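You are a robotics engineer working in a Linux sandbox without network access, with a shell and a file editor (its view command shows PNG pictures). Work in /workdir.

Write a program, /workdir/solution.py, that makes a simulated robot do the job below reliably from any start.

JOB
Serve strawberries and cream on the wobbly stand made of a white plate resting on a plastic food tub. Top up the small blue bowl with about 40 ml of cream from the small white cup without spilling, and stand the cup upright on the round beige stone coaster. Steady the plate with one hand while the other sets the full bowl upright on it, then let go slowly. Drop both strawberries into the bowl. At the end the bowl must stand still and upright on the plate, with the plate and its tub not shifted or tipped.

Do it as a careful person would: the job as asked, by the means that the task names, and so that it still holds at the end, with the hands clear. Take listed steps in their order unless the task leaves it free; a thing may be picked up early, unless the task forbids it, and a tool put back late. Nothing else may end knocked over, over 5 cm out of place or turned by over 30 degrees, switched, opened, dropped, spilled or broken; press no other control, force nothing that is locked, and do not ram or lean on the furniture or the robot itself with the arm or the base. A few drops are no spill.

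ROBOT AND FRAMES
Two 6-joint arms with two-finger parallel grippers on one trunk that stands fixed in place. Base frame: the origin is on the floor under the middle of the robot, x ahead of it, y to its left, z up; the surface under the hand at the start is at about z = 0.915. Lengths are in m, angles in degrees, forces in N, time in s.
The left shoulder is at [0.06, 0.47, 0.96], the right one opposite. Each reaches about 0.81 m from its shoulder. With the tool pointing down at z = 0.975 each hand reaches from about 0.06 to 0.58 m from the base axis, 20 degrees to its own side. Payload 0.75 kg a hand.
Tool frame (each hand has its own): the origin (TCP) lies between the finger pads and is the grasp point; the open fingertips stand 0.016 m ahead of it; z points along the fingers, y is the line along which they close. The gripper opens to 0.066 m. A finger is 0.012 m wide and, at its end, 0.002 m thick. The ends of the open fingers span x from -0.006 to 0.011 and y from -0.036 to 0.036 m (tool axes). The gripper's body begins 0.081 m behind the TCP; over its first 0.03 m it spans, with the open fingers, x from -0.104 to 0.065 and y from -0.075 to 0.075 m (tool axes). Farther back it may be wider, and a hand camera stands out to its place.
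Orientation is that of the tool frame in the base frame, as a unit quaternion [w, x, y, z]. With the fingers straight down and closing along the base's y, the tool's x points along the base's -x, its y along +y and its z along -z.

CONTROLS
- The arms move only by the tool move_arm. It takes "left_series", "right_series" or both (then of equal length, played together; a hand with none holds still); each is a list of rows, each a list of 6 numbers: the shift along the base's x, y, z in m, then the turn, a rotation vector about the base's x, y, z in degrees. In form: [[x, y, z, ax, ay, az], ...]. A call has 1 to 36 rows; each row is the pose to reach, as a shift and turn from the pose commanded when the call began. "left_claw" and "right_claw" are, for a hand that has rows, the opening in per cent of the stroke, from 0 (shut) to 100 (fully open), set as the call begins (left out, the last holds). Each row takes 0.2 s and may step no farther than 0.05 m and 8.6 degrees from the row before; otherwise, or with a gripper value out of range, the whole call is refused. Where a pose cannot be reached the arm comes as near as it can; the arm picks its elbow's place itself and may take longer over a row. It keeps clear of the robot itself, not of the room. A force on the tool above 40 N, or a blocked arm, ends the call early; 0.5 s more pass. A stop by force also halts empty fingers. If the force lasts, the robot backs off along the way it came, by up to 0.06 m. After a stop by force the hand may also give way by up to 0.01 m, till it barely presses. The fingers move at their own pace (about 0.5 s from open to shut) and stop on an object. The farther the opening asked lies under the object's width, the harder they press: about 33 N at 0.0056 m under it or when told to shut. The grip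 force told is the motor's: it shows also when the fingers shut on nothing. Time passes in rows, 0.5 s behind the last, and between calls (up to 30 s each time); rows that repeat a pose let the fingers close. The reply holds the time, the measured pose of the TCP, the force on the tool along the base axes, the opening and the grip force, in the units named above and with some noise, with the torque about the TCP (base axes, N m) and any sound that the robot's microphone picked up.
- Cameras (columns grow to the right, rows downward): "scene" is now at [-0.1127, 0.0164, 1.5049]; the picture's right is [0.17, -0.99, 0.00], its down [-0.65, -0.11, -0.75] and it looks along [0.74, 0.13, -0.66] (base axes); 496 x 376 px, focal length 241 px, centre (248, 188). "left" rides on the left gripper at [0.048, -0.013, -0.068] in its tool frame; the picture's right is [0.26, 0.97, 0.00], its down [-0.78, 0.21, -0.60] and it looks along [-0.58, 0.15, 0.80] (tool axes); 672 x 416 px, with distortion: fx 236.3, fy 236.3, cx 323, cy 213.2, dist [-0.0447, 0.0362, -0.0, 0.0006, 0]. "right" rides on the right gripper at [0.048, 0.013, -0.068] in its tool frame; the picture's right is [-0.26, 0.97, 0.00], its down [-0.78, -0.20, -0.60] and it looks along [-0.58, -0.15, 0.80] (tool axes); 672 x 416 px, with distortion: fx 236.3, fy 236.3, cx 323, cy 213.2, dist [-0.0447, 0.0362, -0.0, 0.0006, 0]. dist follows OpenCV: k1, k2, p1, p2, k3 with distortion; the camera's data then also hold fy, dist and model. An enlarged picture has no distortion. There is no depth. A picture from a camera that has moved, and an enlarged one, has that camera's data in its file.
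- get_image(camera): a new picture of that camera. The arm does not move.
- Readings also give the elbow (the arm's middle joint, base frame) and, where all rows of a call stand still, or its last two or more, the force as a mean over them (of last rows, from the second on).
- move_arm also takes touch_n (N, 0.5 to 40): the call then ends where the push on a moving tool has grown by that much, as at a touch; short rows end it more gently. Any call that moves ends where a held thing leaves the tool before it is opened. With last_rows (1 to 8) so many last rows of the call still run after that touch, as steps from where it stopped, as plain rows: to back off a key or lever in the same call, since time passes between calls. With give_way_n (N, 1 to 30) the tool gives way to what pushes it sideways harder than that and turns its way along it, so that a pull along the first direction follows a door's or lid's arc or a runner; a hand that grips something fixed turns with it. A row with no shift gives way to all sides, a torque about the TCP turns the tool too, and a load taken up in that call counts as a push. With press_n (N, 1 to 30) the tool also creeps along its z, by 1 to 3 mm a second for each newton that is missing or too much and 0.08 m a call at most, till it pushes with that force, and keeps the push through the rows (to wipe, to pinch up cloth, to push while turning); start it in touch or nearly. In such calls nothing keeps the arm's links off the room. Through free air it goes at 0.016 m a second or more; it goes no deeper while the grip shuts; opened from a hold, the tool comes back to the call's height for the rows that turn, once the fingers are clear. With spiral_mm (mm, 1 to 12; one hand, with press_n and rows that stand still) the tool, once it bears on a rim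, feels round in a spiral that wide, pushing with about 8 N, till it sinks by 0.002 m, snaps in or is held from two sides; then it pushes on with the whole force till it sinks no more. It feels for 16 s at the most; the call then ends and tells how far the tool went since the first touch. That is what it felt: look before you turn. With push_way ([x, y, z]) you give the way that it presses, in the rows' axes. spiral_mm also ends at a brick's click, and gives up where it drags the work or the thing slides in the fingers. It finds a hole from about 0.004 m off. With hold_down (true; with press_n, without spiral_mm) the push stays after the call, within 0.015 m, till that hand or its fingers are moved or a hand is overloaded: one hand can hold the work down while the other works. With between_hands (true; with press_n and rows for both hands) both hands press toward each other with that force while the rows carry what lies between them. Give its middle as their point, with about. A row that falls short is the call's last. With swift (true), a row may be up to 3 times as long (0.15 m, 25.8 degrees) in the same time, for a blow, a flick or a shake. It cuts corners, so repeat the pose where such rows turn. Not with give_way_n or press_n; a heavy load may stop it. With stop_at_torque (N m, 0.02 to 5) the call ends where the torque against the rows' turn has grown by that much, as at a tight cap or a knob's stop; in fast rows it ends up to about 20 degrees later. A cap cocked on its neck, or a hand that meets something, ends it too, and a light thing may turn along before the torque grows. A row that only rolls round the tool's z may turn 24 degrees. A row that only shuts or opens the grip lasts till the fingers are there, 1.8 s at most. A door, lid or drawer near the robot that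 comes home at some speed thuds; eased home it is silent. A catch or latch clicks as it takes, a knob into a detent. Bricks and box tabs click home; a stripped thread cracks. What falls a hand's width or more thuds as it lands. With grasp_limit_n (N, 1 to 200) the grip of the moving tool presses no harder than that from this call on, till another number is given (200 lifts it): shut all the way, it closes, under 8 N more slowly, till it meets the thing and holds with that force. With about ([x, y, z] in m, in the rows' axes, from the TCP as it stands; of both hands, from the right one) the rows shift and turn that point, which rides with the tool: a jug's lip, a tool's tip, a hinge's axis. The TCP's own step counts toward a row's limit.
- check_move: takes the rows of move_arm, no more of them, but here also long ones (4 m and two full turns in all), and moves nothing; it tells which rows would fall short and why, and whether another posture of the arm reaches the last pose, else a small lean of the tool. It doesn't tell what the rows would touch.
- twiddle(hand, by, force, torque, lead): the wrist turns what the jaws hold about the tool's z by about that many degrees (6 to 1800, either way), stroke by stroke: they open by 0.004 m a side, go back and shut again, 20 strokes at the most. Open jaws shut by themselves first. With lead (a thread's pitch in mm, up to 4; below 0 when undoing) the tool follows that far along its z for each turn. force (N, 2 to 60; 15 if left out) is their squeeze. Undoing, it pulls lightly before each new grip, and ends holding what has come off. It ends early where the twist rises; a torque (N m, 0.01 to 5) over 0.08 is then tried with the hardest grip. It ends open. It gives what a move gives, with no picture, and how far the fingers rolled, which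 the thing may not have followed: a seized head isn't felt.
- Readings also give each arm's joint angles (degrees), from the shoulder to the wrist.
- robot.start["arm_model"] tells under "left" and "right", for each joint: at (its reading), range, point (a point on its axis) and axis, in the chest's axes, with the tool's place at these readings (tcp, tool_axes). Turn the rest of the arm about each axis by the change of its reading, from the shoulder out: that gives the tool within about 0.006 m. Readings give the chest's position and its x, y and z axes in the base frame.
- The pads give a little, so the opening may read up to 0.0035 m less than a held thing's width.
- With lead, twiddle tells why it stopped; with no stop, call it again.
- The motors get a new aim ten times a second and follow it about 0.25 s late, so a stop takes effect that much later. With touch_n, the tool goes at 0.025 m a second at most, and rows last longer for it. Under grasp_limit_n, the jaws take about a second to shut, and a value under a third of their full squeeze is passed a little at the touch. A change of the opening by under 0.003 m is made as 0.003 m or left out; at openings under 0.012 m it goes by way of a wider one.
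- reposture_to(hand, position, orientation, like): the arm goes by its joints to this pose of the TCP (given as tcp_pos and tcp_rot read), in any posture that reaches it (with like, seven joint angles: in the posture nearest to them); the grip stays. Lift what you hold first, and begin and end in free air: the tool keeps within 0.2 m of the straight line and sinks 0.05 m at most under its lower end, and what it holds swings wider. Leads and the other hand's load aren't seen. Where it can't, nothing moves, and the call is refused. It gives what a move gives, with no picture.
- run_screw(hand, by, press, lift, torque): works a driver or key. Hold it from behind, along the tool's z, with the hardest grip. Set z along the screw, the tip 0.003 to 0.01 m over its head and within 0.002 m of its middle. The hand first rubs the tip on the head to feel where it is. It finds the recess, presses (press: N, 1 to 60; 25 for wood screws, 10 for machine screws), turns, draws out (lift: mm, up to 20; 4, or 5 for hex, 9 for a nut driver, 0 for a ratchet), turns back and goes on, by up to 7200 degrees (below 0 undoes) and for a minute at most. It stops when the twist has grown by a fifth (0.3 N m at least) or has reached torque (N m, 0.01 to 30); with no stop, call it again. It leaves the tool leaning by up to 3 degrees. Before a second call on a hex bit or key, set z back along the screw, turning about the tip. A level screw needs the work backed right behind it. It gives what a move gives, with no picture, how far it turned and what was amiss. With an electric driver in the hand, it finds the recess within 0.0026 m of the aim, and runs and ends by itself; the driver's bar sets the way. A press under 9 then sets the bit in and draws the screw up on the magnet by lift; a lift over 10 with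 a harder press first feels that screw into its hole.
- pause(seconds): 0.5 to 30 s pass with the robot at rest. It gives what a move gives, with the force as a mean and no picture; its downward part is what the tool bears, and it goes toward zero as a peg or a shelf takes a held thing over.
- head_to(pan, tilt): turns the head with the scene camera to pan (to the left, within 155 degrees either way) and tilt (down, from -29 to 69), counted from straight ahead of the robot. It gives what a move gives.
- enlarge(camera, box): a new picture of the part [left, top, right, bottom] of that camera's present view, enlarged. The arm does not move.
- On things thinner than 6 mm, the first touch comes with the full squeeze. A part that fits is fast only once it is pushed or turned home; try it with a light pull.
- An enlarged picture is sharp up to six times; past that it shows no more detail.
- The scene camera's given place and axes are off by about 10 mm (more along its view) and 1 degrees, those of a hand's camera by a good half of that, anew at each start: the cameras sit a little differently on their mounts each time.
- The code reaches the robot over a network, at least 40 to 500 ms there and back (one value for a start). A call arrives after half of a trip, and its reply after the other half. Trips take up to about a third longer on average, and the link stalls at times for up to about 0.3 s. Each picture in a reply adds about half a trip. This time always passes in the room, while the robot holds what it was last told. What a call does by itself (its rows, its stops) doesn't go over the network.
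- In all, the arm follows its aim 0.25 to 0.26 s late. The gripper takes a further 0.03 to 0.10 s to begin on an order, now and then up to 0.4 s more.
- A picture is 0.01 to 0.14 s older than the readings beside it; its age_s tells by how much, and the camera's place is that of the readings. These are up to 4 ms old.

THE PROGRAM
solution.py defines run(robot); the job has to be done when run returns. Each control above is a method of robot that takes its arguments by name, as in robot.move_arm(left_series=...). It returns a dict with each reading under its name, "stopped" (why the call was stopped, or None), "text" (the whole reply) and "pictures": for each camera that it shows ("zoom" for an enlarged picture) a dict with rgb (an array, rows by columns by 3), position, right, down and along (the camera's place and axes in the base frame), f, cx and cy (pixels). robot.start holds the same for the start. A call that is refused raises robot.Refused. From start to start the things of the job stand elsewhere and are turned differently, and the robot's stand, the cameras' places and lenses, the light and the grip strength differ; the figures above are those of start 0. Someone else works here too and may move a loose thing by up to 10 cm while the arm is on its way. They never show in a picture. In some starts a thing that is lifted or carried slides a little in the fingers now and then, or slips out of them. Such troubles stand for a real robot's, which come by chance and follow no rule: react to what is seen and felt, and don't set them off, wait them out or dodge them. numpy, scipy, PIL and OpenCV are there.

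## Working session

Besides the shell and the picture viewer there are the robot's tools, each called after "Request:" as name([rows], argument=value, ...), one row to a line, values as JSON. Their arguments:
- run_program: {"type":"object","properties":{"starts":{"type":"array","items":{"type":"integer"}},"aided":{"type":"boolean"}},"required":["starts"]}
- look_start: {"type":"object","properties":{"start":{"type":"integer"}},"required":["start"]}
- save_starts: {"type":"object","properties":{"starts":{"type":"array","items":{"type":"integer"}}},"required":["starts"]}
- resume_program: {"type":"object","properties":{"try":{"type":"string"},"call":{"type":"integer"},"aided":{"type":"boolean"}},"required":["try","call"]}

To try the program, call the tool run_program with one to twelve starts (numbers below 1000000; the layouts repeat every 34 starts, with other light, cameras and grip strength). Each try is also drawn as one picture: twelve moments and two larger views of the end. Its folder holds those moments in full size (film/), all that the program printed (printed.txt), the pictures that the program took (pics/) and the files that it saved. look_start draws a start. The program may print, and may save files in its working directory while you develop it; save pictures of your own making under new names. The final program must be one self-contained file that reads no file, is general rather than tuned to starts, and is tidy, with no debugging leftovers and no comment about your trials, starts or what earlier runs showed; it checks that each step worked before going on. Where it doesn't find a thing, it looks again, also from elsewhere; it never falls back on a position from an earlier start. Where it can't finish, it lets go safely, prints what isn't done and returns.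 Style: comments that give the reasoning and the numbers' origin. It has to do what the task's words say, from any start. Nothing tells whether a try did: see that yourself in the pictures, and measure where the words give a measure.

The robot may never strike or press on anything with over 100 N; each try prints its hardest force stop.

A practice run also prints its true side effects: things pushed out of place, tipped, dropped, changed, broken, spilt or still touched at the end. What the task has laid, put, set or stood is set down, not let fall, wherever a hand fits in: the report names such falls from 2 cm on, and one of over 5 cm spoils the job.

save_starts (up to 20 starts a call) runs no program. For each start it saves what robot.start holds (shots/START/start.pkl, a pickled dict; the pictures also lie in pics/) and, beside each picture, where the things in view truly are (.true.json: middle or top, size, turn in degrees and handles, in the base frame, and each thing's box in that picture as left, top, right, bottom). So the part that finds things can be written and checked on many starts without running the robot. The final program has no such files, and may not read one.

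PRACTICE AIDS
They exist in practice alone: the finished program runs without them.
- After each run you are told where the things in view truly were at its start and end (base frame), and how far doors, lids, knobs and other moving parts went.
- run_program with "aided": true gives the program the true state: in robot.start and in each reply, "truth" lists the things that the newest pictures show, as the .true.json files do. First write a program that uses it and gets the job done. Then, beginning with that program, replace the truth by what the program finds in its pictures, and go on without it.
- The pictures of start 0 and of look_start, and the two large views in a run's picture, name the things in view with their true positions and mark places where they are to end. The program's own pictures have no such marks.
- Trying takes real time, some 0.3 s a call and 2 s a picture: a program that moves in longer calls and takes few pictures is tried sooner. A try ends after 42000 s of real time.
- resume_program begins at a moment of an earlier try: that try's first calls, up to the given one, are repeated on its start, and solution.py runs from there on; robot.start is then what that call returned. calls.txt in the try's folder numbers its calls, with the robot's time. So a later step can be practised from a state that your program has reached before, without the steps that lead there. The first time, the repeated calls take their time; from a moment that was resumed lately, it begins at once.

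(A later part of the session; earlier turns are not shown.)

```bash
cd /workdir && cat dev/p1_geom.py dev/p2_vision.py
```

```text
"""Serve strawberries and cream on a plate that rests on a food tub.

The head camera maps the counter. A planner with a ball model of the arms picks
grasps and paths that clear what was seen, above all the television beside the
cup. The hands lie some millimetres and degrees from where they are read, so
every approach is steered by fitting the thing's outline in the hand's camera.
The cream is measured by how far its level rises in the bowl.

Lengths are in metres; angles are in radians unless a name says otherwise.
"""
import contextlib
import copy

import cv2
import numpy as np
from scipy import ndimage
from scipy.interpolate import interp1d
from scipy.spatial.transform import Rotation, Slerp

X, Y, Z = 0, 1, 2
UP = np.array([0.0, 0.0, 1.0])
rad = np.radians
COUNTER = 0.915  # height of the work surface, from the job's description


class Trouble(Exception):
    """A step did not work out; the message says what was seen or felt."""


# ---------------------------------------------------------------- geometry

def turn(axis, angle):
    """Rotation matrices about a base axis, for any array of angles."""
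    angle = np.asarray(angle, float)
    i, j = (axis + 1) % 3, (axis + 2) % 3
    m = np.zeros(angle.shape + (3, 3))
    m[..., axis, axis] = 1
    m[..., i, i] = m[..., j, j] = np.cos(angle)
    m[..., j, i] = np.sin(angle)
    m[..., i, j] = -np.sin(angle)
    return m


def spin(vector):
    return Rotation.from_rotvec(vector).as_matrix()


def spin_between(start, end):
    """Rotation vector, in base axes, that takes one orientation to another."""
    return Rotation.from_matrix(end @ flip(start)).as_rotvec()


def gaps(tcps, rots):
    """The distances and the angles between successive poses."""
    return np.linalg.norm(np.diff(tcps, axis=0), axis=1), np.linalg.norm(spin_between(rots[:-1], rots[1:]), axis=1)


def apply(rot, vector):
    return (rot @ np.asarray(vector, float)[..., None])[..., 0]


def flip(rot):
    return np.swapaxes(rot, -1, -2)


def heading(azimuth):
    return turn(Z, azimuth)[..., X]


def bearing(vector):
    return np.arctan2(vector[..., Y], vector[..., X])


def apart(a, b):
    """Distance as seen from above."""
    return np.linalg.norm((a - b)[..., :2], axis=-1)


def aim(azimuth, pitch, roll=0.0):
    """Tool orientation: fingers toward the azimuth, pitched below level."""
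    return turn(Z, azimuth) @ turn(Y, np.pi / 2 + pitch) @ turn(Z, roll)


def eased(count):
    """Fractions of a move that starts and ends gently, so cream won't slosh."""
    return (1 - np.cos(np.pi * np.arange(1, count + 1) / count)) / 2


# -------------------------------------------------------------- kinematics

# Link lengths as in robot.start["arm_model"]. The joints here are waist,
# shoulder, elbow, forearm roll, wrist bend and wrist roll, none mirrored.
SHOULDER = {"left": np.array([0.06, 0.47, 0.96]), "right": np.array([0.06, -0.47, 0.96])}
UPPER_ARM, FOREARM, HAND = 0.3058, 0.300, 0.1997
KINK = rad(11.23)  # the elbow sits this far ahead of the upper arm's line
# Inside the joint ranges. The wrist is also kept from unbent, where small turns of the
# tool need large ones of the joints, and the elbow from straight: the joints' friction
# reads as up to 22 N / sin(bend), which reaches the 40 N stop under 45 degrees.
Q_LOW = rad([-110, -95, 31, -165, 10, -160])
Q_HIGH = rad([110, 70, 170, 165, 127, 160])
Q_MARGIN = rad([8, 8, 15, 8, 8, 8])
STROKE = 0.066
TIP = 0.016  # the fingertips stand this far ahead of the TCP


def forward(shoulder, q):
    """Elbow, TCP and tool orientation for any array of joint angles."""
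    q = np.moveaxis(np.asarray(q), -1, 0)
    waist = turn(Z, q[0])
    elbow = shoulder + UPPER_ARM * (waist @ turn(Y, q[1] + KINK))[..., Z]
    forearm = waist @ turn(Y, q[1] + q[2])
    rot = forearm @ turn(Z, q[3]) @ turn(Y, q[4]) @ turn(Z, q[5])
    return elbow, elbow + FOREARM * forearm[..., Z] + HAND * rot[..., Z], rot


def inverse(shoulder, tcp, rot):
    """Joint angles, elbow up; a pose out of reach gets a straight elbow."""
    wrist = tcp - HAND * rot[..., Z] - shoulder
    square = np.sum(wrist ** 2, -1)
    bend = np.arccos(np.clip((square - UPPER_ARM ** 2 - FOREARM ** 2) / (2 * UPPER_ARM * FOREARM), -1, 1))
    lean = (np.arctan2(apart(wrist, 0), wrist[..., Z])
            - np.arctan2(FOREARM * np.sin(bend), UPPER_ARM + FOREARM * np.cos(bend)))
    m = flip(turn(Z, bearing(wrist)) @ turn(Y, lean + bend)) @ rot
    return np.stack([bearing(wrist), lean - KINK, bend + KINK, bearing(m[..., Z]),
                     np.arccos(np.clip(m[..., Z, Z], -1, 1)), np.arctan2(m[..., Z, Y], -m[..., Z, X])], -1)


def hand_balls(side, opening):
    """Balls (x, y, z, radius) in the tool frame that cover the hand.

    Sizes follow the robot's description and pictures of the gripper. The
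    first TIP_BALLS are the finger ends, which go close to things on purpose.
    """
    finger = [(0.003, 0.001, 0.011, 0.006), (0.003, 0.003, -0.004, 0.009), (0.001, 0.007, -0.022, 0.014),
              (-0.012, 0.012, -0.045, 0.016), (0.012, 0.012, -0.045, 0.016),
              (-0.014, 0.014, -0.066, 0.018), (0.014, 0.014, -0.066, 0.018)]
    fingers = [(x, sign * (opening / 2 + y), z, r) for x, y, z, r in finger for sign in (-1, 1)]
    rail = [(x, y, -0.088, 0.021) for x in (-0.012, 0.012) for y in np.linspace(-0.054, 0.054, 5)]
    cameras = [(0.048, -0.013 if side == "left" else 0.013, -0.068, 0.016),
               (-0.08, 0, -0.1, 0.031), (-0.045, 0, -0.11, 0.022)]
    wrist = [(0, 0, -0.12, 0.032), (0, 0, -0.16, 0.035), (0, 0, -0.2, 0.038)]
    return np.array(fingers + rail + cameras + wrist)


TIP_BALLS = 6
# Fraction of the way along the link, and radius.
FOREARM_BALLS = np.array([(0, 0.06), (0.15, 0.045), (0.3, 0.03), (0.42, 0.028), (0.54, 0.028),
                          (0.66, 0.036), (0.78, 0.04), (0.89, 0.04)])
UPPER_ARM_BALLS = np.array([(0.3, 0.05), (0.55, 0.05), (0.8, 0.05)])


def arm_balls(shoulder, q, hand):
    """Centres and radii, in the base frame, of the hand's and links' balls."""
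    elbow, tcp, rot = forward(shoulder, q)
    elbow, wrist = elbow[..., None, :], (tcp - HAND * rot[..., Z])[..., None, :]
    centres = np.concatenate([tcp[..., None, :] + hand[:, :3] @ flip(rot),
                              elbow + (wrist - elbow) * FOREARM_BALLS[:, :1],
                              shoulder + (elbow - shoulder) * UPPER_ARM_BALLS[:, :1]], -2)
    return centres, np.concatenate([hand[:, 3], FOREARM_BALLS[:, 1], UPPER_ARM_BALLS[:, 1]])


# ---------------------------------------------------------------- planning
# An obstacle is a function that gives, for balls, the gap to it as a multiple
# of the margin wanted there: 1 is just enough "room", 0 is touching.

def block(origin, low, high, margin):
    middle, half = np.add(low, high) / 2, np.subtract(high, low) / 2

    def room(centres, radii):
        out = np.abs(centres - origin - middle) - half
        return (np.linalg.norm(np.maximum(out, 0), axis=-1) + np.minimum(out.max(-1), 0) - radii) / margin
    return room


def post(foot, radius, height, margin):
    def room(centres, radii):
        side = apart(centres, foot) - radius
        above = np.abs(centres[..., Z] - foot[Z] - height / 2) - height / 2
        inside = np.minimum(np.maximum(side, above), 0)
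        return (np.hypot(np.maximum(side, 0), np.maximum(above, 0)) + inside - radii) / margin
    return room


def ball_cluster(others, other_radii, margin):
    def room(centres, radii):
        square = np.sum(centres ** 2, -1)[..., None] - 2 * centres @ others.T + np.sum(others ** 2, -1)
        return ((np.sqrt(np.maximum(square, 0)) - other_radii).min(-1) - radii) / margin
    return room


def counter_top(margin):
    return lambda centres, radii: (centres[..., Z] - radii - COUNTER) / margin


def sparing(obstacle, count=TIP_BALLS):
    """The same obstacle, but free to the hand's first balls."""
    return lambda centres, radii: obstacle(centres[..., count:, :], radii[count:])


def rooms(shoulder, q, hand, obstacles):
    """Room to each obstacle and, last, to the joint limits."""
    centres, radii = arm_balls(shoulder, q, hand)
    joints = (np.minimum(q - Q_LOW, Q_HIGH - q) / Q_MARGIN).min(-1)
    return np.stack([obstacle(centres, radii).min(-1) for obstacle in obstacles] + [joints], -1)


def merit(room):
    """Zero where all margins are kept with half as much again to spare."""
    return -np.sum(np.maximum(1.5 - room, 0) ** 2 + 8 * np.maximum(0.9 - room, 0) ** 2, -1)


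LEAST_ROOM = 0.4  # less than this is within the errors of map and arm


def plan(shoulder, start, goal, spread, joints_of, hand, obstacles):
    """A smooth path from start to goal, as a function of the fraction done.

    The path is a cubic curve through whatever space joints_of maps to joint
    angles. Its two bulges are searched by the cross-entropy method.
    """
    def curve(bulges, t):
        t = t[:, None]
        return (start + (goal - start) * t + 3 * t * (1 - t) ** 2 * bulges[..., :1, :]
                + 3 * t ** 2 * (1 - t) * bulges[..., 1:, :])

    random = np.random.default_rng(0)
    for widening in (1, 2, 3):
        mean, width = np.zeros((2, len(start))), np.tile(spread, (2, 1)) * widening
        best = mean
        for _ in range(9):
            tries = np.concatenate([best[None], random.normal(mean, width, (24 * widening + 16,) + mean.shape)])
            q = joints_of(curve(tries, np.linspace(0, 1, 24)))
            steps = np.diff(q, axis=1)
            cost = (np.sum(steps ** 2 * [2, 2, 2, 0.5, 0.5, 0.3], axis=(1, 2))
                    - merit(rooms(shoulder, q, hand, obstacles)).mean(1))
            elite = tries[np.argsort(cost)[:8]]
            best, mean, width = elite[0], elite.mean(0), 0.35 * width + 0.7 * elite.std(0)
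        q = joints_of(curve(best, np.linspace(0, 1, 80)))
        room = rooms(shoulder, q, hand, obstacles)
        # A path can't have more room than its own ends have.
        needed = np.minimum(LEAST_ROOM, np.minimum(room[0], room[-1]) - 0.15)
        if np.all(room >= needed) and np.abs(np.diff(q, axis=0)).max() < rad(12):
            return lambda t: joints_of(curve(best, t))
    raise Trouble("there is no free way for the arm")


# ------------------------------------------------------------------ vision

# Colour measures, as weights on the logarithms of red, green and blue. Their
# steps across an edge do not depend on exposure or colour cast.
LIGHT = (0.33, 0.34, 0.33)
DARK = (-0.2, -0.2, -0.2)
WHITE = (-0.4, 0, 1)
COOL = (-1, 0, 1)
TEAL = (-1, 0.5, 0.5)
RED = (0.6, -0.3, -0.3)
BEIGE = (-0.6, 2.4, -1.4)
ANY = (0, 0, 0)  # stands for a change of any kind, where the background is unknown


class View:
    """An undistorted picture and the place of its camera."""

    def __init__(self, picture):
        self.rgb = picture["rgb"]
        self.logs = np.log(cv2.GaussianBlur(self.rgb.astype(np.float32), (0, 0), 0.8) + 12)
        self.eye = np.array(picture["position"], float)
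        self.axes = Rotation.from_matrix([picture[k] for k in ("right", "down", "along")]).as_matrix()
        self.focal = picture["f"]
        self.centre = np.array([picture["cx"], picture["cy"]]) - 0.5
        self.size = np.array(self.rgb.shape[1::-1])
        self.covered = np.zeros(self.rgb.shape[:2], np.uint8)  # where the robot is in the way

    def placed(self, eye, axes):
        view = copy.copy(self)
        view.eye, view.axes = eye, axes
        return view

    def moved(self, change, pivot):
        """The camera shifted by change[:3] and turned by change[3:] about the pivot."""
        rot = spin(change[3:])
        return self.placed(pivot + change[:3] + rot @ (self.eye - pivot), self.axes @ rot.T)

    def depth(self, points):
        return (points - self.eye) @ self.axes[Z]

    def project(self, points):
        local = (points - self.eye) @ self.axes.T
        return local[..., :2] / np.maximum(local[..., 2:], 1e-3) * self.focal + self.centre

    def shows(self, pixels):
        inside = np.all((pixels > 2) & (pixels < self.size - 3), -1)
        return inside & (sample(self.covered, pixels) == 0)

    def cover(self, points, border):
        """Mark the hull of these points, and a border round it, as hidden."""
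        points = points[self.depth(points) > 0.005]
        if len(points) > 2:
            hull = cv2.convexHull(np.clip(self.project(points), -2e4, 2e4).astype(np.int32))
            width = 2 * border * self.focal / np.median(self.depth(points))
            cv2.fillConvexPoly(self.covered, hull, 1)
            cv2.polylines(self.covered, [hull], True, 1, int(np.clip(width, 1, 100)))

    def cover_balls(self, centres, radii):
        depths = self.depth(centres)
        for pixel, depth, radius in zip(self.project(centres), depths, radii):
            if depth > 0.1:
                cv2.circle(self.covered, tuple(int(v) for v in pixel), int(radius * self.focal / depth), 1, -1)


def sample(image, pixels):
    """The image's values at any array of pixel places."""
    places = np.clip(pixels, -1, 1e4).astype(np.float32).reshape(len(pixels), -1, 2)
    values = cv2.remap(image, places, None, cv2.INTER_LINEAR, borderMode=cv2.BORDER_REPLICATE)
    return values.reshape(pixels.shape[:-1] + image.shape[2:])


# An edge is (colour measure, points, tangents, outward directions); the
# measure is higher on its inner side. A model is a function that gives the
# edges which show from an eye's place.

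def segment(colour, start, end, outward, count):
    start, end = np.array(start, float), np.array(end, float)
    return (colour, np.linspace(start, end, count), np.tile(end - start, (count, 1)), np.tile(outward, (count, 1)))


def arc(colour, radius, height, angles, inward=False):
    out = heading(angles)
    return colour, out * radius + UP * height, heading(angles + np.pi / 2), -out if inward else out


ROUGH = 0.00025  # how far a true outline strays from its model, unless a shape says more


class Round:
    """An upright round thing, given by (radius, height) pairs from its foot up."""

    def __init__(self, name, profile, colour, rim=None, glazed=False, rough=ROUGH):
        self.name, self.profile, self.colour, self.rough = name, np.array(profile), colour, rough
        self.rim = rim  # inner radius of a rim that shows as a light ring
        self.glazed = glazed
        self.radius = self.profile[:, 0].max()
        self.top_radius, self.height = profile[-1]
        self.size = np.hypot(self.radius, self.height / 2)

    def edges(self, eye, spacing=None):
        """The outline: it runs where faces toward the eye meet faces away from it."""
        count = int(2 * np.pi * self.radius / spacing) if spacing else 96
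        angles = bearing(eye) + 2 * np.pi * np.arange(count) / count
        if self.glazed and eye[Z] - self.height > np.tan(rad(60)) * (apart(eye, 0) - self.top_radius):
            # From so steeply above, the wall mirrors what is around it, and only the rim shows.
            return [arc(self.colour, self.top_radius, self.height, angles)]
< truncated lines 353-430 >
... finger_corners(sign, opening):
    """Corners of a finger's end, and the directions of its long edges."""
    y = sign * opening / 2
    return (np.array([0.0083, y, TIP]), np.array([-0.0014, y, TIP]),
            np.array([0.214, sign * 0.42, -1]), np.array([-0.34, sign * 0.09, -1]))


def finger_edges(opening):
    edges = []
    for sign in (-1, 1):
        near, far, outer, inner = finger_corners(sign, opening)
        back = near + [0, sign * 0.002, 0]
        edges += [segment(DARK, back + 0.002 * outer, back + 0.014 * outer, [1, 0.3 * sign, 0.5], 10),
                  segment(DARK, 0.85 * near + 0.15 * far, 0.15 * near + 0.85 * far, [0, -sign, 0], 8),
                  segment(DARK, far + 0.002 * inner, far + 0.014 * inner, [0, -sign, 0], 10)]
    return lambda eye: edges


def finger_hull(sign, opening):
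    near, far, outer, inner = finger_corners(sign, opening)
    inner_face = [1, 0, 1]
    return np.array([near, far, near + [0, sign * 0.002, 0], near + 0.05 * outer, far + 0.07 * inner,
                     near + 0.05 * outer * inner_face, far + 0.07 * inner * inner_face])


def trace(view, model):
    """The model's points that show: colours, places, pixels and outward normals."""
    edges = model(view.eye)
    colours = np.concatenate([np.tile(edge[0], (len(edge[1]), 1)) for edge in edges])
    points, tangents, outward = (np.concatenate([edge[k] for edge in edges]) for k in (1, 2, 3))
    pixels = view.project(points)
    along = view.project(points + 1e-4 * tangents) - pixels
    normals = along[:, ::-1] * [1, -1] / (np.linalg.norm(along, axis=1, keepdims=True) + 1e-12)
    normals *= np.sign(np.sum(normals * (view.project(points + 1e-4 * outward) - pixels), 1))[:, None]
    ahead = view.depth(points) > 0.02
    return colours[ahead], points[ahead], pixels[ahead], normals[ahead]


def step(colours, inner, outer):
    """How far each point's own colour measure falls from inner to outer; points run along the first axis."""
    fall = inner - outer
    return np.where(colours.any(1)[:, None], np.einsum("pc,pkc->pk", colours, fall),
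                    np.sqrt(np.mean(fall ** 2, -1)))


def match_outline(view, colours, pixels, normals, reach, gap):
    """Where the outline, shifted up to reach and scaled a little, has most contrast."""
    steps = np.arange(-int(reach / gap) - 1, int(reach / gap) + 2) * gap
    shifts = np.stack(np.meshgrid(steps, steps), -1).reshape(-1, 2)
    shifts = shifts[np.linalg.norm(shifts, axis=1) <= reach + gap / 2]
    some = slice(None, None, 1 + len(pixels) // 110)
    middle = pixels.mean(0)
    best = (-np.inf, pixels)
    for scale in 1.035 ** np.array([0, -1, 1, -2, 2, -3, 3, -4, 4]):
        scaled = middle + (pixels - middle) * scale
        spots, across = scaled[some, None] + shifts, gap * normals[some, None]
        inner, outer, beyond = (sample(view.logs, spots + k * across) for k in (-1, 1, 2))
        # The step must last beyond the edge: a thin line is no outline.
        contrast = np.minimum(step(colours[some], inner, outer), step(colours[some], inner, beyond))
        score = (np.clip(contrast, -0.1, 0.2) * view.shows(spots)).mean(0)
        if score.max() > best[0]:
            best = (score.max(), scaled + shifts[score.argmax()])
    return best[1]


def nearest_edges(view, colours, pixels, normals, reach, per_mm):
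    """Distance along each normal to a falling edge, and its height; that is 0 where there is none."""
    line = int(3 + 1.6 * per_mm)  # half the width, in samples, of the painted line on the plate's rim
    offsets = np.arange(-int(2 * reach) - 3 - 2 * line, int(2 * reach) + 4 + 2 * line) / 2
    spots = pixels[:, None] + normals[:, None] * offsets[:, None]
    along = normals[:, None, ::-1] * [1, -1]
    profile = sum(sample(view.logs, spots + k * along) for k in (-1, 0, 1)) / 3
    on_plate = np.all(colours == WHITE)
    if on_plate:
        profile = ndimage.grey_closing(profile, (1, 2 * line + 1, 1))
    profile = profile[:, 2 * line:-2 * line]
    fall = step(colours, profile[:, :-4], profile[:, 4:])
    before, here, after = fall[:, :-2], fall[:, 1:-1], fall[:, 2:]
    offsets = offsets[2 * line + 3:-2 * line - 3]
    peaks = (here >= before) & (here > after) & (here > (0.04 if on_plate else 0.015))
    # Strength counts, but a faint edge close by beats a strong one far off.
    score = peaks * np.sqrt(np.clip(here, 0, 0.3)) * np.exp(-0.8 * (offsets / reach) ** 2)
    pick = np.arange(len(pixels)), score.argmax(1)
    a, b, c = before[pick], here[pick], after[pick]
    distance = offsets[pick[1]] + 0.25 * (a - c) / np.minimum(a - 2 * b + c, -1e-9) * peaks[pick]
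    return distance, b * peaks[pick] * view.shows(pixels + normals * distance[:, None])


class Fit:
    """Fits a camera's place to a model's edges: one step of a Kalman filter.

    view_of maps a parameter vector to a placed view; mean and cov are what was
    known of it before. The outline is sought within `search` pixels, `tries` times.
    Afterwards `seen` is the share of the outline that shows, and `expected` the share
    that was to show; `support` is the share of the seen points that lie on an edge;
    `score` also weighs how strong these edges are; `surprise` is the squared
    distance from the prior, in standard deviations.
    """

    def __init__(self, view_of, model, mean, cov, search, rough=ROUGH, tries=1):
        self.view_of, self.model, self.prior, self.prior_info = view_of, model, mean, np.linalg.inv(cov)
        self.mean, self.cov = mean, cov
        self.support = self.seen = self.expected = self.score = self.score_unmoved = self.surprise = 0.0
        view = view_of(mean)
        _, points, pixels, _ = trace(view, model)
        if len(points) < 12:
            return
        self.seen = self.expected = view.shows(pixels).mean()
        self.per_mm = 1e-3 * view.focal / np.median(view.depth(points))
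        self.noise = max(0.6, 1000 * rough * self.per_mm)  # in pixels
        self.fine = 2.4 * self.noise
        gap = max(1.3 * self.per_mm, self.fine)
        self.settle(mean, 1.5 * self.fine)
        self.score_unmoved = self.score
        # A search only shifts and scales the outline; places drawn from the prior give it other shapes.
        draws = np.random.default_rng(0).multivariate_normal(mean, cov, tries - 1)
        for start in [mean, *draws]:
            self.search(start, search, max(gap, search / 20))
            self.search(self.mean, 4 * gap, gap)
            if self.support > 0.85:
                break

    def search(self, mean, reach, gap):
        view = self.view_of(mean)
        colours, points, pixels, normals = trace(view, self.model)
        if len(points) >= 12:
            targets = match_outline(view, colours, pixels, normals, reach, gap)
            shown = view.shows(targets)
            self.settle(self.solve(mean, points[shown], targets[shown], normals[shown], 2 * gap)[0], 3 * gap)

    def settle(self, mean, first_reach):
        """Draw the outline to ever nearer edges; keep the result if it is the best so far."""
        for reach in np.geomspace(first_reach, self.fine, 6):
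            view = self.view_of(mean)
            colours, points, pixels, normals = trace(view, self.model)
            if len(points) < 12:
                return
            distance, height = nearest_edges(view, colours, pixels, normals, reach, self.per_mm)
            found = height > 0
            if found.sum() < 10:
                return
            mean, cov = self.solve(mean, points[found], (pixels + normals * distance[:, None])[found],
                                   normals[found], reach / 3)
        shown = view.shows(pixels)
        height = height * shown * (np.abs(distance) < 0.7 * self.fine)
        score = np.sqrt(np.minimum(height, 0.15)).mean()
        surprise = (mean - self.prior) @ self.prior_info @ (mean - self.prior)
        if score > self.score and surprise < 30:  # far beyond chance for the five things that an outline tells
            self.mean, self.cov, self.score, self.surprise = mean, cov, score, surprise
            self.seen, self.support = shown.mean(), np.count_nonzero(height) / max(shown.sum(), 1)

    def solve(self, mean, points, targets, normals, tolerance):
        def misses(x):
            return np.sum((self.view_of(x).project(points) - targets) * normals, 1)

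        for _ in range(3):
            miss = misses(mean)
            slope = np.stack([(misses(mean + 1e-6 * e) - miss) / 1e-6 for e in np.eye(len(mean))], 1)
            # Neighbouring points err alike, so only every fourth counts as news.
            weight = 0.25 / self.noise ** 2 / (1 + (miss / tolerance) ** 2)
            cov = np.linalg.inv(self.prior_info + slope.T @ (slope * weight[:, None]))
            mean = mean - cov @ (self.prior_info @ (mean - self.prior) + slope.T @ (weight * miss))
        return mean, cov

    def holds(self, support, seen=0.35):
        return self.support >= support and self.seen >= seen


def spread(*sigmas):
    return np.diag(np.square(sigmas))


def fit_standing(view, model, search, rough=ROUGH):
    """The fit of a thing that stands upright at a known height; it gives the thing's shift."""
    return Fit(lambda x: view.placed(view.eye - x, view.axes), model, np.zeros(3), spread(0.03, 0.03, 0.002),
               search, rough)


def cream_level(view, foot, inside):
    """Height of the cream's edge on a vessel's far wall, or None where that is hidden.

    The cream is lighter than either vessel's wall. The median along the wall
    is not misled by drops that cling to it.
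    """
    rim_radius, rim_height = inside[-1]
    heights = np.arange(0.005, rim_height - 0.003, 0.00025)
    angles = bearing(foot - view.eye) + rad(np.linspace(-45, 45, 31))
    wall = foot + heading(angles)[:, None] * inner_radius(inside, heights)[:, None] + UP * heights[:, None]
    at_rim = wall + (view.eye - wall) * ((rim_height - heights) / (view.eye[Z] - foot[Z] - heights))[:, None]
    pixels = view.project(wall)
    shown = view.shows(pixels) & (apart(at_rim, foot) < rim_radius - 0.001)
    light = np.ma.masked_array(sample(view.logs, pixels) @ LIGHT, ~shown)
    fall = light[:, :-8] - light[:, 8:]
    fall = np.ma.median(fall, 0).filled(0) * (fall.count(0) >= 10)
    near = slice(max(fall.argmax() - 8, 0), fall.argmax() + 9)
    if fall.max() < 0.05 or not fall[near].all():
        return None
    return np.average(heights[4:-4][near], weights=np.maximum(fall[near] - fall.max() / 3, 0))


def count_berries(view, bowl_foot):
    """How many strawberries show through the bowl's mouth, on a grid of millimetres across it."""
    steps = np.arange(-45, 46) / 1000
    mouth = bowl_foot + np.stack(np.meshgrid(steps, steps, BOWL.height), -1)[:, :, 0]
    pixels = view.project(mouth)
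    inside = view.shows(pixels) & (apart(mouth, bowl_foot) < BOWL.top_radius - 2 * BOWL_WALL)
    if not inside.any():
        return 0
    light, cool = (sample(view.logs, pixels) @ colour for colour in (LIGHT, COOL))
    cream = inside & (light >= np.percentile(light[inside], 75))
    red = inside & (cool < np.median(cool[cream]) - 0.4)
    blobs = cv2.connectedComponentsWithStats(red.astype(np.uint8))[2][1:]
    # Behind the near wall, one still shows over 100 square millimetres; two that touch are longer than one.
    return sum(1 + (max(width, height) > 45) for _, _, width, height, area in blobs if area > 60)


def band(values, low, high, soft):
    return np.clip((values - low) / soft + 0.5, 0, 1) * np.clip((high - values) / soft + 0.5, 0, 1)


def counter_grid(height, step):
    """Places on the part of the counter that the arms can reach."""
    x, y = np.meshgrid(np.arange(0.24, 0.86, step), np.arange(-0.66, 0.66, step), indexing="ij")
    return np.stack([x, y, np.full_like(x, height)], -1)


def likeness(view, thing):
    """How much each pixel looks like the thing, from 0 to 1.

    Colours are taken against the counter's own, which removes exposure and
    colour cast. The bands enclose what the things showed in varied light.
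    """
    pixels = view.project(counter_grid(COUNTER, 0.02).reshape(-1, 3))
    logs = sample(view.logs, pixels)[view.shows(pixels)]
    logs = logs[logs.mean(1) > np.median(logs.mean(1)) - 0.3]
    red, green, blue = np.moveaxis(view.logs - np.median(logs, 0), -1, 0)
    light, warm, yellow = (red + green + blue) / 3, red - blue, green - (red + blue) / 2
    if thing is PLATE:
        return band(light, 0.08, 9, 0.1) * band(warm, -9, -0.16, 0.1)
    if thing is CUP:
        return band(light, -0.45, 9, 0.2) * band(warm, -0.5, -0.12, 0.08)
    if thing is BOWL:
        return band(light, -1.3, 0, 0.2) * band(warm, -9, -0.35, 0.15) * band(yellow, 0.04, 9, 0.04)
    if thing is COASTER:
        return band(light, -0.3, 9, 0.2) * band(warm, -0.12, 0.45, 0.08) * band(yellow, 0.028, 9, 0.03)
    if thing in (BERRY, FALLEN_BERRY):
        return band(warm, 0.5, 9, 0.3) * band(light, -1.2, 9, 0.2)
    return band(light, -9, -1.1, 0.4)  # the television


def peaks(grid, score, least, separation, count):
    found = []
    score = score.copy()
    while len(found) < count and score.max() > least:
        found.append(grid.reshape(-1, 3)[score.argmax()])
        score[apart(grid, found[-1]) < separation] = -1
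    return found


def candidates(view, thing, height):
    """Likely feet of the thing: its colour inside its outline, and not around it."""
    like = cv2.GaussianBlur(likeness(view, thing).astype(np.float32), (0, 0), 0.7)
    feet = counter_grid(height, 0.008)
    eye = view.eye - feet.mean((0, 1))
    edges = thing.edges(np.array([apart(eye, 0), 0, eye[Z]]), thing.radius / 4)
    outline = np.concatenate([edge[1] for edge in (edges[:-1] if thing.rim else edges)])
    middle = UP * thing.profile[:, 1].mean()
    to_eye = flip(turn(Z, bearing(view.eye - feet)))

    def share(scale):
        pixels = view.project(feet[..., None, :] + (middle + (outline - middle) * scale) @ to_eye)
        return (sample(like, pixels) * view.shows(pixels)).mean(-1)

    border = 0.008 / thing.radius
    # Nothing red lies close to a strawberry, whereas the corner of a red mat has red beside it.
    strictness = 4 if thing.colour is RED else 1
    score = (share(1 - min(border, 0.35)) + share(0.6)) / 2 - strictness * share(1 + 1.4 * border)
    return peaks(feet, score, 0.15, 0.035, 4)


def television_corner(view):
    """The screen's lower left corner: dark right of and above it, light around it."""
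    like = likeness(view, None).astype(np.float32)
    corners = counter_grid(COUNTER, 0.006)
    score = 1.0
    for _, points, _, outward in television_edges(np.zeros(3))(view.eye):
        inner, outer = (sample(like, view.project(corners[..., None, :] + (points + k * outward)[::2]))
                        for k in (-0.012, 0.012))
        score = score * np.maximum(inner - outer, 0).mean(-1)
    found = peaks(corners, score, 0.2, 0.05, 1)
    return found[0] if found else None
```

```bash
cd /workdir && sed -n 100,195p dev/p2_vision.py
```

```text
        self.size = np.hypot(self.radius, self.height / 2)

    def edges(self, eye, spacing=None):
        """The outline: it runs where faces toward the eye meet faces away from it."""
        count = int(2 * np.pi * self.radius / spacing) if spacing else 96
        angles = bearing(eye) + 2 * np.pi * np.arange(count) / count
        if self.glazed and eye[Z] - self.height > np.tan(rad(60)) * (apart(eye, 0) - self.top_radius):
            # From so steeply above, the wall mirrors what is around it, and only the rim shows.
            return [arc(self.colour, self.top_radius, self.height, angles)]
        facing = np.full(count, eye[Z] < 0)
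        edges = []
        for (r0, z0), (r1, z1) in zip(self.profile[:-1], self.profile[1:]):
            flare = (r1 - r0) / (z1 - z0)
            limit = (r0 + flare * (eye[Z] - z0)) / max(apart(eye, 0), 1e-6)
            below, facing = facing, np.cos(angles - bearing(eye)) > limit
            if abs(limit) < 1:
                steps = max(1, int((z1 - z0) * count / (2 * np.pi * self.radius)))
                ends = [np.array([r0, 0, z0]) + np.array([r1 - r0, 0, z1 - z0]) * f
                        for f in (0.45 / steps, 1 - 0.5 / steps)]
                for rot in turn(Z, bearing(eye) + np.array([-1, 1]) * np.arccos(limit)):
                    edges.append(segment(self.colour, rot @ ends[0], rot @ ends[1], rot @ [1, 0, -flare], steps))
            edges.append(self.crease(r0, z0, angles[facing != below], eye))
        from_above = eye[Z] > self.height
        if self.rim and eye[Z] > self.height + 0.15 * apart(eye, 0):
            edges.append(arc(LIGHT, self.top_radius, self.height, angles))
            edges.append(arc(LIGHT, self.rim, self.height, angles, inward=True))
        else:
            edges.append(self.crease(self.top_radius, self.height, angles[facing != from_above], eye))
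        return edges

    def crease(self, radius, height, angles, eye):
        colour, points, tangents, _ = arc(self.colour, radius, height, angles)
        return colour, points, tangents, points - UP * self.height / 2

    def at(self, foot, rot=np.eye(3)):
        return lambda eye: [(colour, foot + points @ rot.T, tangents @ rot.T, outward @ rot.T)
                            for colour, points, tangents, outward in self.edges((eye - foot) @ rot)]

    def surface(self, foot, rot=np.eye(3)):
        rings = [arc(None, r, z, np.arange(24) * np.pi / 12)[1] for r, z in self.profile]
        return foot + np.concatenate(rings) @ rot.T


# The things' shapes, measured by fitting these outlines to close pictures.
CUP = Round("cup", [(0.022, 0), (0.030, 0.020), (0.028, 0.050)], COOL, rim=0.0248)
BOWL = Round("bowl", [(0.0357, 0), (0.0437, 0.060)], TEAL, glazed=True, rough=0.00035)
COASTER = Round("coaster", [(0.049, 0.006), (0.049, 0.007)], BEIGE, rough=0.0004)
PLATE = Round("plate", [(0.092, 0.0165), (0.092, 0.0195)], WHITE, rough=0.00035)
BERRY = Round("strawberry", [(0.010, 0), (0.0162, 0.006), (0.0155, 0.017), (0.0035, 0.036)], RED, rough=0.0009)
# One that has slipped from the fingers may lie any way round, so it counts as a rough ball.
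FALLEN_BERRY = Round("strawberry", [(0.007, 0), (0.0155, 0.008), (0.0155, 0.020), (0.007, 0.029)], RED, rough=0.0017)
TUB_HEIGHT = 0.063  # with its lid; the plate's foot is this far above the counter
TUB_RADIUS = 0.082  # to the lid's corners
PLATE_FLOOR = 0.0065  # above the plate's foot
FLANGE_SLOPE = rad(13.5)
BOWL_FLARE = np.arctan2(BOWL.top_radius - BOWL.profile[0, 0], BOWL.height)
BOWL_WALL = 0.002
# The vessels' hollows, as (radius, height) pairs.
BOWL_INSIDE = BOWL.profile - [BOWL_WALL, 0]
CUP_INSIDE = np.array([(0.020, 0.003), (0.0268, 0.020), (CUP.rim, CUP.height)])


def inner_radius(inside, height):
    return np.interp(height, inside[:, 1], inside[:, 0])


def volume(inside, low, high):
    return np.pi * np.mean(inner_radius(inside, np.linspace(low, high, 50)) ** 2) * (high - low)


def television_edges(corner):
    """Left and lower edge of the screen; corner is on the counter below them."""
    return lambda eye: [
        segment(DARK, corner + [0.012, 0, 0.07], corner + [0.012, 0, 0.2], [0, 1, 0], 25),
        segment(DARK, corner + [-0.012, -0.004, 0.04], corner + [-0.012, -0.2, 0.04], -UP, 25)]


def television_blocks(corner, leeway):
    """Screen, power button, the bulge on its back and its left foot, measured in pictures."""
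    return [block(corner, [-0.014, -0.58, 0.04], [0.014, 0.003, 0.362], 0.028 + leeway),
            block(corner, [-0.008, 0, 0.08], [0.008, 0.012, 0.1], 0.028 + leeway),
            block(corner, [-0.047, -0.50, 0.055], [0, -0.08, 0.228], 0.028 + leeway),
            block(corner, [-0.097, -0.04, 0], [0.097, -0.008, 0.016], 0.015 + leeway),
            block(corner, [-0.055, -0.05, 0], [0.055, -0.02, 0.045], 0.015 + leeway)]


def finger_corners(sign, opening):
    """Corners of a finger's end, and the directions of its long edges."""
    y = sign * opening / 2
    return (np.array([0.0083, y, TIP]), np.array([-0.0014, y, TIP]),
            np.array([0.214, sign * 0.42, -1]), np.array([-0.34, sign * 0.09, -1]))


def finger_edges(opening):
    edges = []
    for sign in (-1, 1):
```

```bash
cd /workdir && cat dev/p3_robot.py
```

```text
# ------------------------------------------------------------ arms and head

ROW = 0.2  # seconds
MOST_ROWS = 36
# Top speeds of the TCP in m/s; turns count by the way that they move the wrist.
FREE, CARRY, CLOSE, CREEP = 0.16, 0.07, 0.05, 0.015
PAD = np.array([0.0035, 0, 0.008])  # middle of the fingers' last 16 mm, in the tool frame
# The hand is some millimetres and 2 to 6 degrees from where it is read, mostly
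# through the wrist; the map is off by as much as the head camera is.
FIRST_DOUBT = spread(0.015, 0.015, 0.006, *rad([1, 1, 1, 3, 3, 3]))
DRIFT = spread(0.002, 0.002, 0.002, *rad([0.4, 0.4, 0.4, 1.5, 1.5, 1.5]))  # with each long move
# The fingers are told to shut, so without their load they close to less than this.
LEAST_OPENING = {"cup": 0.045, "bowl": 0.0007, "strawberry": 0.018}


def play(q):
    """How far its command must lead each joint before it moves down, or up, its range.

    Measured in free air; the shoulder's depends on how far it holds the hand out.
    """
    reach = apart(forward(np.zeros(3), q)[1], 0)
    return rad([[-0.13, -0.05 - 4.4 * reach, -0.85, -0.25, -0.4, -0.15],
                [0.13, 0.65 - 1.7 * reach, 0.1, 0.2, 0.2, 0.15]])


def close_up(robot, camera, whole, model, leeway):
    """An enlarged picture that holds the model's outline with leeway around it."""
    low, high = np.zeros(2), whole.size.astype(float)
    if model:
        _, points, pixels, _ = trace(whole, model)
        if len(points):
            border = leeway * whole.focal / np.median(whole.depth(points))
            low, high = np.clip([pixels.min(0) - border, pixels.max(0) + border], 0, whole.size)
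    half = whole.size * np.clip(np.max((high - low) / whole.size), 1 / 6, 1) / 2  # sharp up to six times
    middle = np.clip((low + high) / 2, half, whole.size - half)
    box = np.clip([middle - half, middle + half], 0, whole.size)
    return View(robot.enlarge(camera=camera, box=box.ravel().tolist())["pictures"]["zoom"])


class Load:
    """A thing in the fingers, with its foot and axes in the tool frame."""

    def __init__(self, item, foot, rot):
        self.item, self.foot, self.rot = item, foot, rot
        self.origin = item.foot  # where it can be put back
        self.first_depth, self.first_axis = self.depth, rot[:, Z]
        self.doubt = 0.0  # how far it may have slid down unseen

    @property
    def depth(self):
        """How far under its rim the fingers' middle reaches, and so how far it can slide."""
        return self.item.shape.height - (PAD - self.foot) @ self.rot[:, Z]

    @property
    def slid(self):
        return max(self.first_depth - self.depth, 0) + self.doubt

    @property
    def firm(self):
        """Whether it sits as it was taken, within twice what a grasp errs by."""
        return self.slid < 0.007 and self.first_axis @ self.rot[:, Z] > np.cos(rad(10))

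    def tool_pose(self, foot, axes):
        """The pose of the tool that gives the thing this foot and these axes."""
        rot = axes @ flip(self.rot)
        return foot - apply(rot, self.foot), rot

    def ball(self):
        shape = self.item.shape
        return np.append(self.foot + self.rot[:, Z] * shape.height / 2, shape.size)


class Arm:
    """Moves an arm smoothly and tracks where its hand is on the map.

    `error` is the shift of the shoulder on the map, then the offsets of the six
    joints from their readings. `doubt` is its covariance: moves widen it, and
    looks at a mapped thing narrow it.
    """

    def __init__(self, robot, side):
        self.robot, self.side, self.base = robot, side, SHOULDER[side]
        self.error, self.doubt = np.zeros(9), FIRST_DOUBT
        self.learnt = np.zeros((2, 6))  # what this arm's play differs by
        self.load = None
        self.landmark, self.looked_at = None, self.base  # the thing that was last looked for, and where
        self.way_out = None  # where the hand came from, while it is close to things
        self.approach_opening = STROKE  # how wide its fingers were then
        self.note(robot.start)
        self.sent = self.read
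        # The camera in the tool frame: as stated, and as found by calibrate().
        view = View(robot.start["pictures"][side])
        self.stated = view.placed((view.eye - self.tcp) @ self.rot, view.axes @ self.rot)
        self.camera = None

    def note(self, reply):
        w, x, y, z = reply[f"{self.side}_tcp_rot"]
        self.read = inverse(self.base, np.array(reply[f"{self.side}_tcp_pos"]),
                            Rotation.from_quat([x, y, z, w]).as_matrix())
        self.posture = reply[f"{self.side}_joint angles"]
        self.opening = reply[f"{self.side}_gripper_width"]

    def pose(self, error):
        return forward(self.base + error[..., :3], self.read + error[..., 3:])[1:]

    @property
    def shoulder(self):
        return self.base + self.error[:3]

    @property
    def joints(self):
        return self.read + self.error[3:]

    @property
    def tcp(self):
        return self.pose(self.error)[0]

    @property
    def rot(self):
        return self.pose(self.error)[1]

    def uncertainty(self, point):
        """How far off its place a mapped point may seem to lie, as seen from the hand."""
        tcp, rot = self.pose(self.error + np.linalg.cholesky(self.doubt).T)
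        return np.linalg.norm(apply(flip(rot), point - tcp) - (point - self.tcp) @ self.rot)

    def hand(self, opening=None):
        """The hand's balls: as it is now, or empty with the given opening."""
        if opening is not None:
            return hand_balls(self.side, opening)
        return np.vstack([self.hand(self.opening), self.load.ball()]) if self.load else self.hand(self.opening)

    def balls(self):
        return arm_balls(self.shoulder, self.joints, self.hand())

    def hold(self, item, azimuth):
        """Take over a mapped thing as the load; its x axis is to point to the azimuth."""
        self.load = Load(item, (item.foot - self.tcp) @ self.rot, self.rot.T @ turn(Z, azimuth))
        self.doubt = self.doubt + DRIFT / 2
        item.foot, item.sure = None, False

    def holds(self, item):
        return bool(self.load) and self.load.item is item

    def load_pose(self):
        return self.tcp + self.rot @ self.load.foot, self.rot @ self.load.rot

    # Moving

    def at_ease(self):
        """The command in the middle of the joints' play, where they neither push nor sag."""
        return self.read + (play(self.read) + self.learnt).mean(0)

    def sync(self):
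        """Command the present pose anew, since rows count from a command that no reply tells."""
        self.sent = self.at_ease()
        _, tcp, rot = forward(self.base, self.sent)
        x, y, z, w = Rotation.from_matrix(rot).as_quat()
        try:
            self.note(self.robot.reposture_to(hand=self.side, position=tcp.tolist(), orientation=[w, x, y, z],
                                              like=self.posture))
        except self.robot.Refused:
            self.sent = self.read

    def command(self, commands, **options):
        """Send joint commands as rows, with more rows between poses that are too far apart."""
        _, tcp, rot = forward(self.base, [self.sent, *commands])
        shifts, angles = gaps(tcp, rot)
        knots, steps = np.arange(len(tcp)), np.maximum(shifts / 0.045, angles / rad(8))
        at = np.concatenate([np.linspace(k, k + 1, int(step) + 2)[1:] for k, step in enumerate(steps)])
        commands = inverse(self.base, interp1d(knots, tcp, axis=0)(at),
                           Slerp(knots, Rotation.from_matrix(rot))(at).as_matrix())
        for first in range(0, len(commands), MOST_ROWS):
            part = commands[first:first + MOST_ROWS]
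            _, tcp, rot = forward(self.base, [self.sent, *part])
            rows = np.hstack([tcp[1:] - tcp[0], np.degrees(spin_between(rot[0], rot[1:]))])
            reply = self.robot.move_arm(**{f"{self.side}_series": rows.tolist()}, **options)
            self.sent = part[-1]
            self.note(reply)
            turned_off = gaps(*forward(self.base, [self.sent, self.read])[1:])[1]
            # Sag and play leave the hand only a few degrees off its command.
            if reply["stopped"] or "out of reach" in reply["text"] or turned_off > rad(12):
                self.sync()
                raise Trouble(f"the {self.side} arm stopped: {reply['stopped'] or 'it fell short of its aim'}")

    def send(self, joints, learn=True):
        """Pass through these joint angles, one a row, each command leading by the joint's play."""
        before, lead, commands = self.read, self.sent - self.read, []
        for target in joints - self.error[3:]:
            limits = play(target) + self.learnt
            # The lead changes sides within the first 0.15 degrees of a reversal.
            lead = np.clip(lead + (target - before) * (limits[1] - limits[0]) / rad(0.15), *limits)
            commands.append(target + lead)
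            before = target
        tcp, rot = self.tcp, self.rot
        self.command(commands + commands[-1:])
        way = np.linalg.norm(self.tcp - tcp) / 0.3 + np.linalg.norm(spin_between(rot, self.rot)) / 2
        self.doubt = self.doubt + DRIFT * way
        if learn:
            at_limit = np.isclose(limits, lead)
            surprise = np.clip(self.sent - self.read - lead, -rad(0.8), rad(0.8)) * at_limit.any(0)
            self.learnt = np.clip(self.learnt + surprise * np.where(at_limit, 0.7, 0.3), -rad(1.2), rad(1.2))
            self.learnt[1] = np.maximum(self.learnt[1], self.learnt[0] - 0.6 * np.ptp(play(self.read), axis=0))

    def follow(self, path, speed, learn=True):
        """Go along a path of joint angles, in calls that each start and end gently."""
        fractions = np.linspace(0, 1, 41)
        shifts, angles = gaps(*forward(self.shoulder, path(fractions))[1:])
        way = np.concatenate([[0], np.cumsum(np.maximum(shifts, 1.5 * HAND * angles) + 1e-9)])
        rows = np.pi / 2 * way[-1] / speed / ROW
        calls = int(rows / (MOST_ROWS - 5)) + 1
        for k in range(calls):
            done = (k + eased(int(rows / calls) + 2)) / calls
            self.send(path(np.interp(done * way[-1], way, fractions)), learn)

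    def line(self, tcp, rot, speed, learn=True):
        start_tcp, start_rot = self.tcp, self.rot
        turning = spin_between(start_rot, rot)
        self.follow(lambda t: inverse(self.shoulder, start_tcp + (tcp - start_tcp) * t[:, None],
                                      spin(turning * t[:, None]) @ start_rot), speed, learn)

    def reach(self, tcp, rot, speed, tolerance=0.002):
        """Go straight to a pose, and repeat for what friction has left undone."""
        for _ in range(4):
            if np.linalg.norm(self.tcp - tcp) < tolerance and np.linalg.norm(spin_between(self.rot, rot)) < rad(1):
                return
            self.line(tcp, rot, speed)
        if np.linalg.norm(self.tcp - tcp) > tolerance + 0.006:
            raise Trouble(f"the {self.side} hand does not get to its place")

    def travel(self, tcp, rot, obstacles):
        """Go round the obstacles to a pose; a vessel in the hand turns only about the vertical."""
        self.way_out = None
        if not (self.load and self.load.item.shape in (CUP, BOWL)):
            path = plan(self.shoulder, self.joints, inverse(self.shoulder, tcp, rot), rad([20, 20, 20, 15, 20, 10]),
                        lambda q: q, self.hand(), obstacles)
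            return self.follow(path, 1.5 * CARRY if self.load else FREE)

        def joints_of(state):
            return inverse(self.shoulder, state[..., :3], turn(Z, state[..., 3]) @ rot)

        def swung_by(angle):
            return plan(self.shoulder, np.append(self.tcp, -angle), np.append(tcp, 0), [0.05, 0.05, 0.04, 0.4],
                        joints_of, self.hand(), obstacles)

        swing = spin_between(self.rot, rot)[Z]
        try:
            path = swung_by(swing)
        except Trouble:
            path = swung_by(swing - np.copysign(2 * np.pi, swing))
        self.reach(*forward(self.shoulder, path(np.zeros(1))[0])[1:], CLOSE, 0.01)
        self.follow(path, CARRY)

    def grip(self, width, limit=200, seconds=0.6):
        self.command([self.at_ease()] * round(seconds / ROW), grasp_limit_n=limit,
                     **{f"{self.side}_claw": float(np.clip(100 * width / STROKE, 0, 100))})

    def await_fingers(self):
        """Stand still till the opening holds; under a low force limit the fingers only creep."""
        for _ in range(6):
            before = self.opening
            self.command([self.sent])
            if abs(self.opening - before) < 0.0005:
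                return

    def clasp(self, limit, seconds):
        self.grip(0, limit, seconds)
        self.await_fingers()

    def let_go(self, width):
        """Ease the squeeze, then open in the smallest steps that the gripper makes."""
        self.load = None
        for opening in (*np.arange(self.opening + 0.004, width - 0.003, 0.004)[:2], width):
            self.grip(opening, limit=3, seconds=0.8)

    # Seeing

    def look(self, model=None, leeway=0.0, at_load=False):
        """A picture placed on the map."""
        view = close_up(self.robot, self.side, self.mounted(self.camera, self.tcp, self.rot), model, leeway)
        # A picture tells the read pose with more digits than a reply does.
        rot = view.axes.T @ self.stated.axes
        self.read = inverse(self.base, view.eye - rot @ self.stated.eye, rot)
        return self.mounted(self.masked(view, at_load), self.tcp, self.rot)

    def masked(self, view, at_load=False):
        """The view in the tool frame, with the fingers and the load marked as hiding what is behind them."""
        view = view.placed(self.camera.eye, self.camera.axes)
        view.covered = np.zeros_like(view.covered)
        for sign in (-1, 1):
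            view.cover(finger_hull(sign, self.opening), 0.001)
        if self.load and not at_load:
            view.cover(self.load.item.shape.surface(self.load.foot, self.load.rot), 0.002)
        return view

    def mounted(self, view, tcp, rot):
        """The view, with its camera put where it is if the tool has this pose."""
        return view.placed(tcp + rot @ self.camera.eye, self.camera.axes @ rot.T)

    def fit_load(self, view, slide, swivel):
        """Fit the load's outline, taking it to have slid and swivelled by about this much."""
        load, shape = self.load, self.load.item.shape

        def model(eye):
            return [(ANY, *edge[1:]) for edge in shape.at(load.foot, load.rot)(eye)]

        # Between the flat pads it slides and swivels far more easily than it moves across them.
        return Fit(lambda x: view.moved(x, PAD), model, np.append(slide * load.rot[:, Z] * [1, 0, 1], [0, swivel, 0]),
                   spread(0.004, 0.0015, 0.004, *rad([2, 6, 2])), 0.01 * view.focal / view.depth(load.ball()[:3]),
                   shape.rough, tries=3)

    def track_load(self):
        """See how a vessel sits in the fingers; where it does not show as before, try all ways to slide."""
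        load = self.load
        view = self.look(load.item.shape.at(*self.load_pose()), 0.03, at_load=True)
        view = view.placed(self.camera.eye, self.camera.axes)
        fit = self.fit_load(view, 0, 0)

        def worth(fit):
            # Reflections in the glaze can score a sixth above the true outline, so a far one must do better.
            moved = np.linalg.norm(fit.mean * np.repeat([1, load.item.shape.size], 3))
            return fit.score / np.interp(moved, [0.003, 0.01], [1, 1.2])

        if not fit.holds(0.88, 0.25) or fit.surprise > 5:
            fit = max(fit, *(self.fit_load(view, slide, swivel) for slide in np.arange(0, load.depth + TIP / 2, 0.01)
                             for swivel in rad([-30, -15, 0, 15, 30])), key=worth)
        if not fit.holds(0.75, 0.25):
            load.doubt = max(load.depth, 0) + TIP / 2
            return
        load.doubt = 0.0
        if fit.prior.any() or fit.score > 1.15 * fit.score_unmoved:
            back = spin(-fit.mean[3:])
            load.foot, load.rot = PAD + back @ (load.foot - PAD - fit.mean[:3]), back @ load.rot

    def check_load(self, firm=False):
        """Make sure that the load is still held and, if asked for, that it has not slid far."""
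        item = self.load.item
        if self.opening < LEAST_OPENING[item.name]:
            self.load = None
            if item.shape is BERRY:
                item.shape = FALLEN_BERRY
            raise Trouble(f"the {item.name} is not in the hand")
        if item.shape in (CUP, BOWL):
            self.track_load()
        if firm and not self.load.firm:
            raise Trouble(f"the {item.name} has slid in the fingers")

    def calibrate(self):
        """Find the camera's true place on the hand from the open fingertips."""
        model = finger_edges(self.opening)
        view = close_up(self.robot, self.side, self.stated, model, 0.02).placed(self.stated.eye, self.stated.axes)
        fit = Fit(lambda x: view.moved(x, view.eye), model, np.zeros(6), spread(*[0.006] * 3, *[rad(0.6)] * 3),
                  0.018 * view.focal / view.depth(np.zeros(3)), tries=8)
        if not fit.holds(0.75, 0.9):
            raise Trouble(f"the {self.side} camera does not show the fingertips clearly")
        self.camera = self.stated.moved(fit.mean, self.stated.eye)


class Head:
    """The scene camera; `error` is its shift and turn on the mount, in its own axes."""

    def __init__(self, robot, arms):
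        self.robot, self.arms = robot, arms
        self.error = np.zeros(6)
        self.angles = self.whole = None

    def turn_to(self, angles):
        if angles != self.angles:
            self.robot.head_to(pan=angles[0], tilt=angles[1])
            self.angles = angles
            self.whole = View(self.robot.get_image(camera="scene")["pictures"]["scene"])

    def corrected(self, view):
        return view.moved((self.error.reshape(2, 3) @ view.axes).ravel(), view.eye)

    def look(self, model=None, leeway=0.0):
        view = self.corrected(close_up(self.robot, "scene", self.corrected(self.whole), model, leeway))
        for arm in self.arms:
            view.cover_balls(*arm.balls())
        return view

    def sightline(self, item, leeway):
        """An obstacle in the place of the cone through which the head sees an item."""
        along = np.linspace(0.04, 0.7, 16)
        return ball_cluster(item.top + along[:, None] * (self.whole.eye - item.top),
                            (item.shape.radius + leeway) * (1 - along), 0.01)
```

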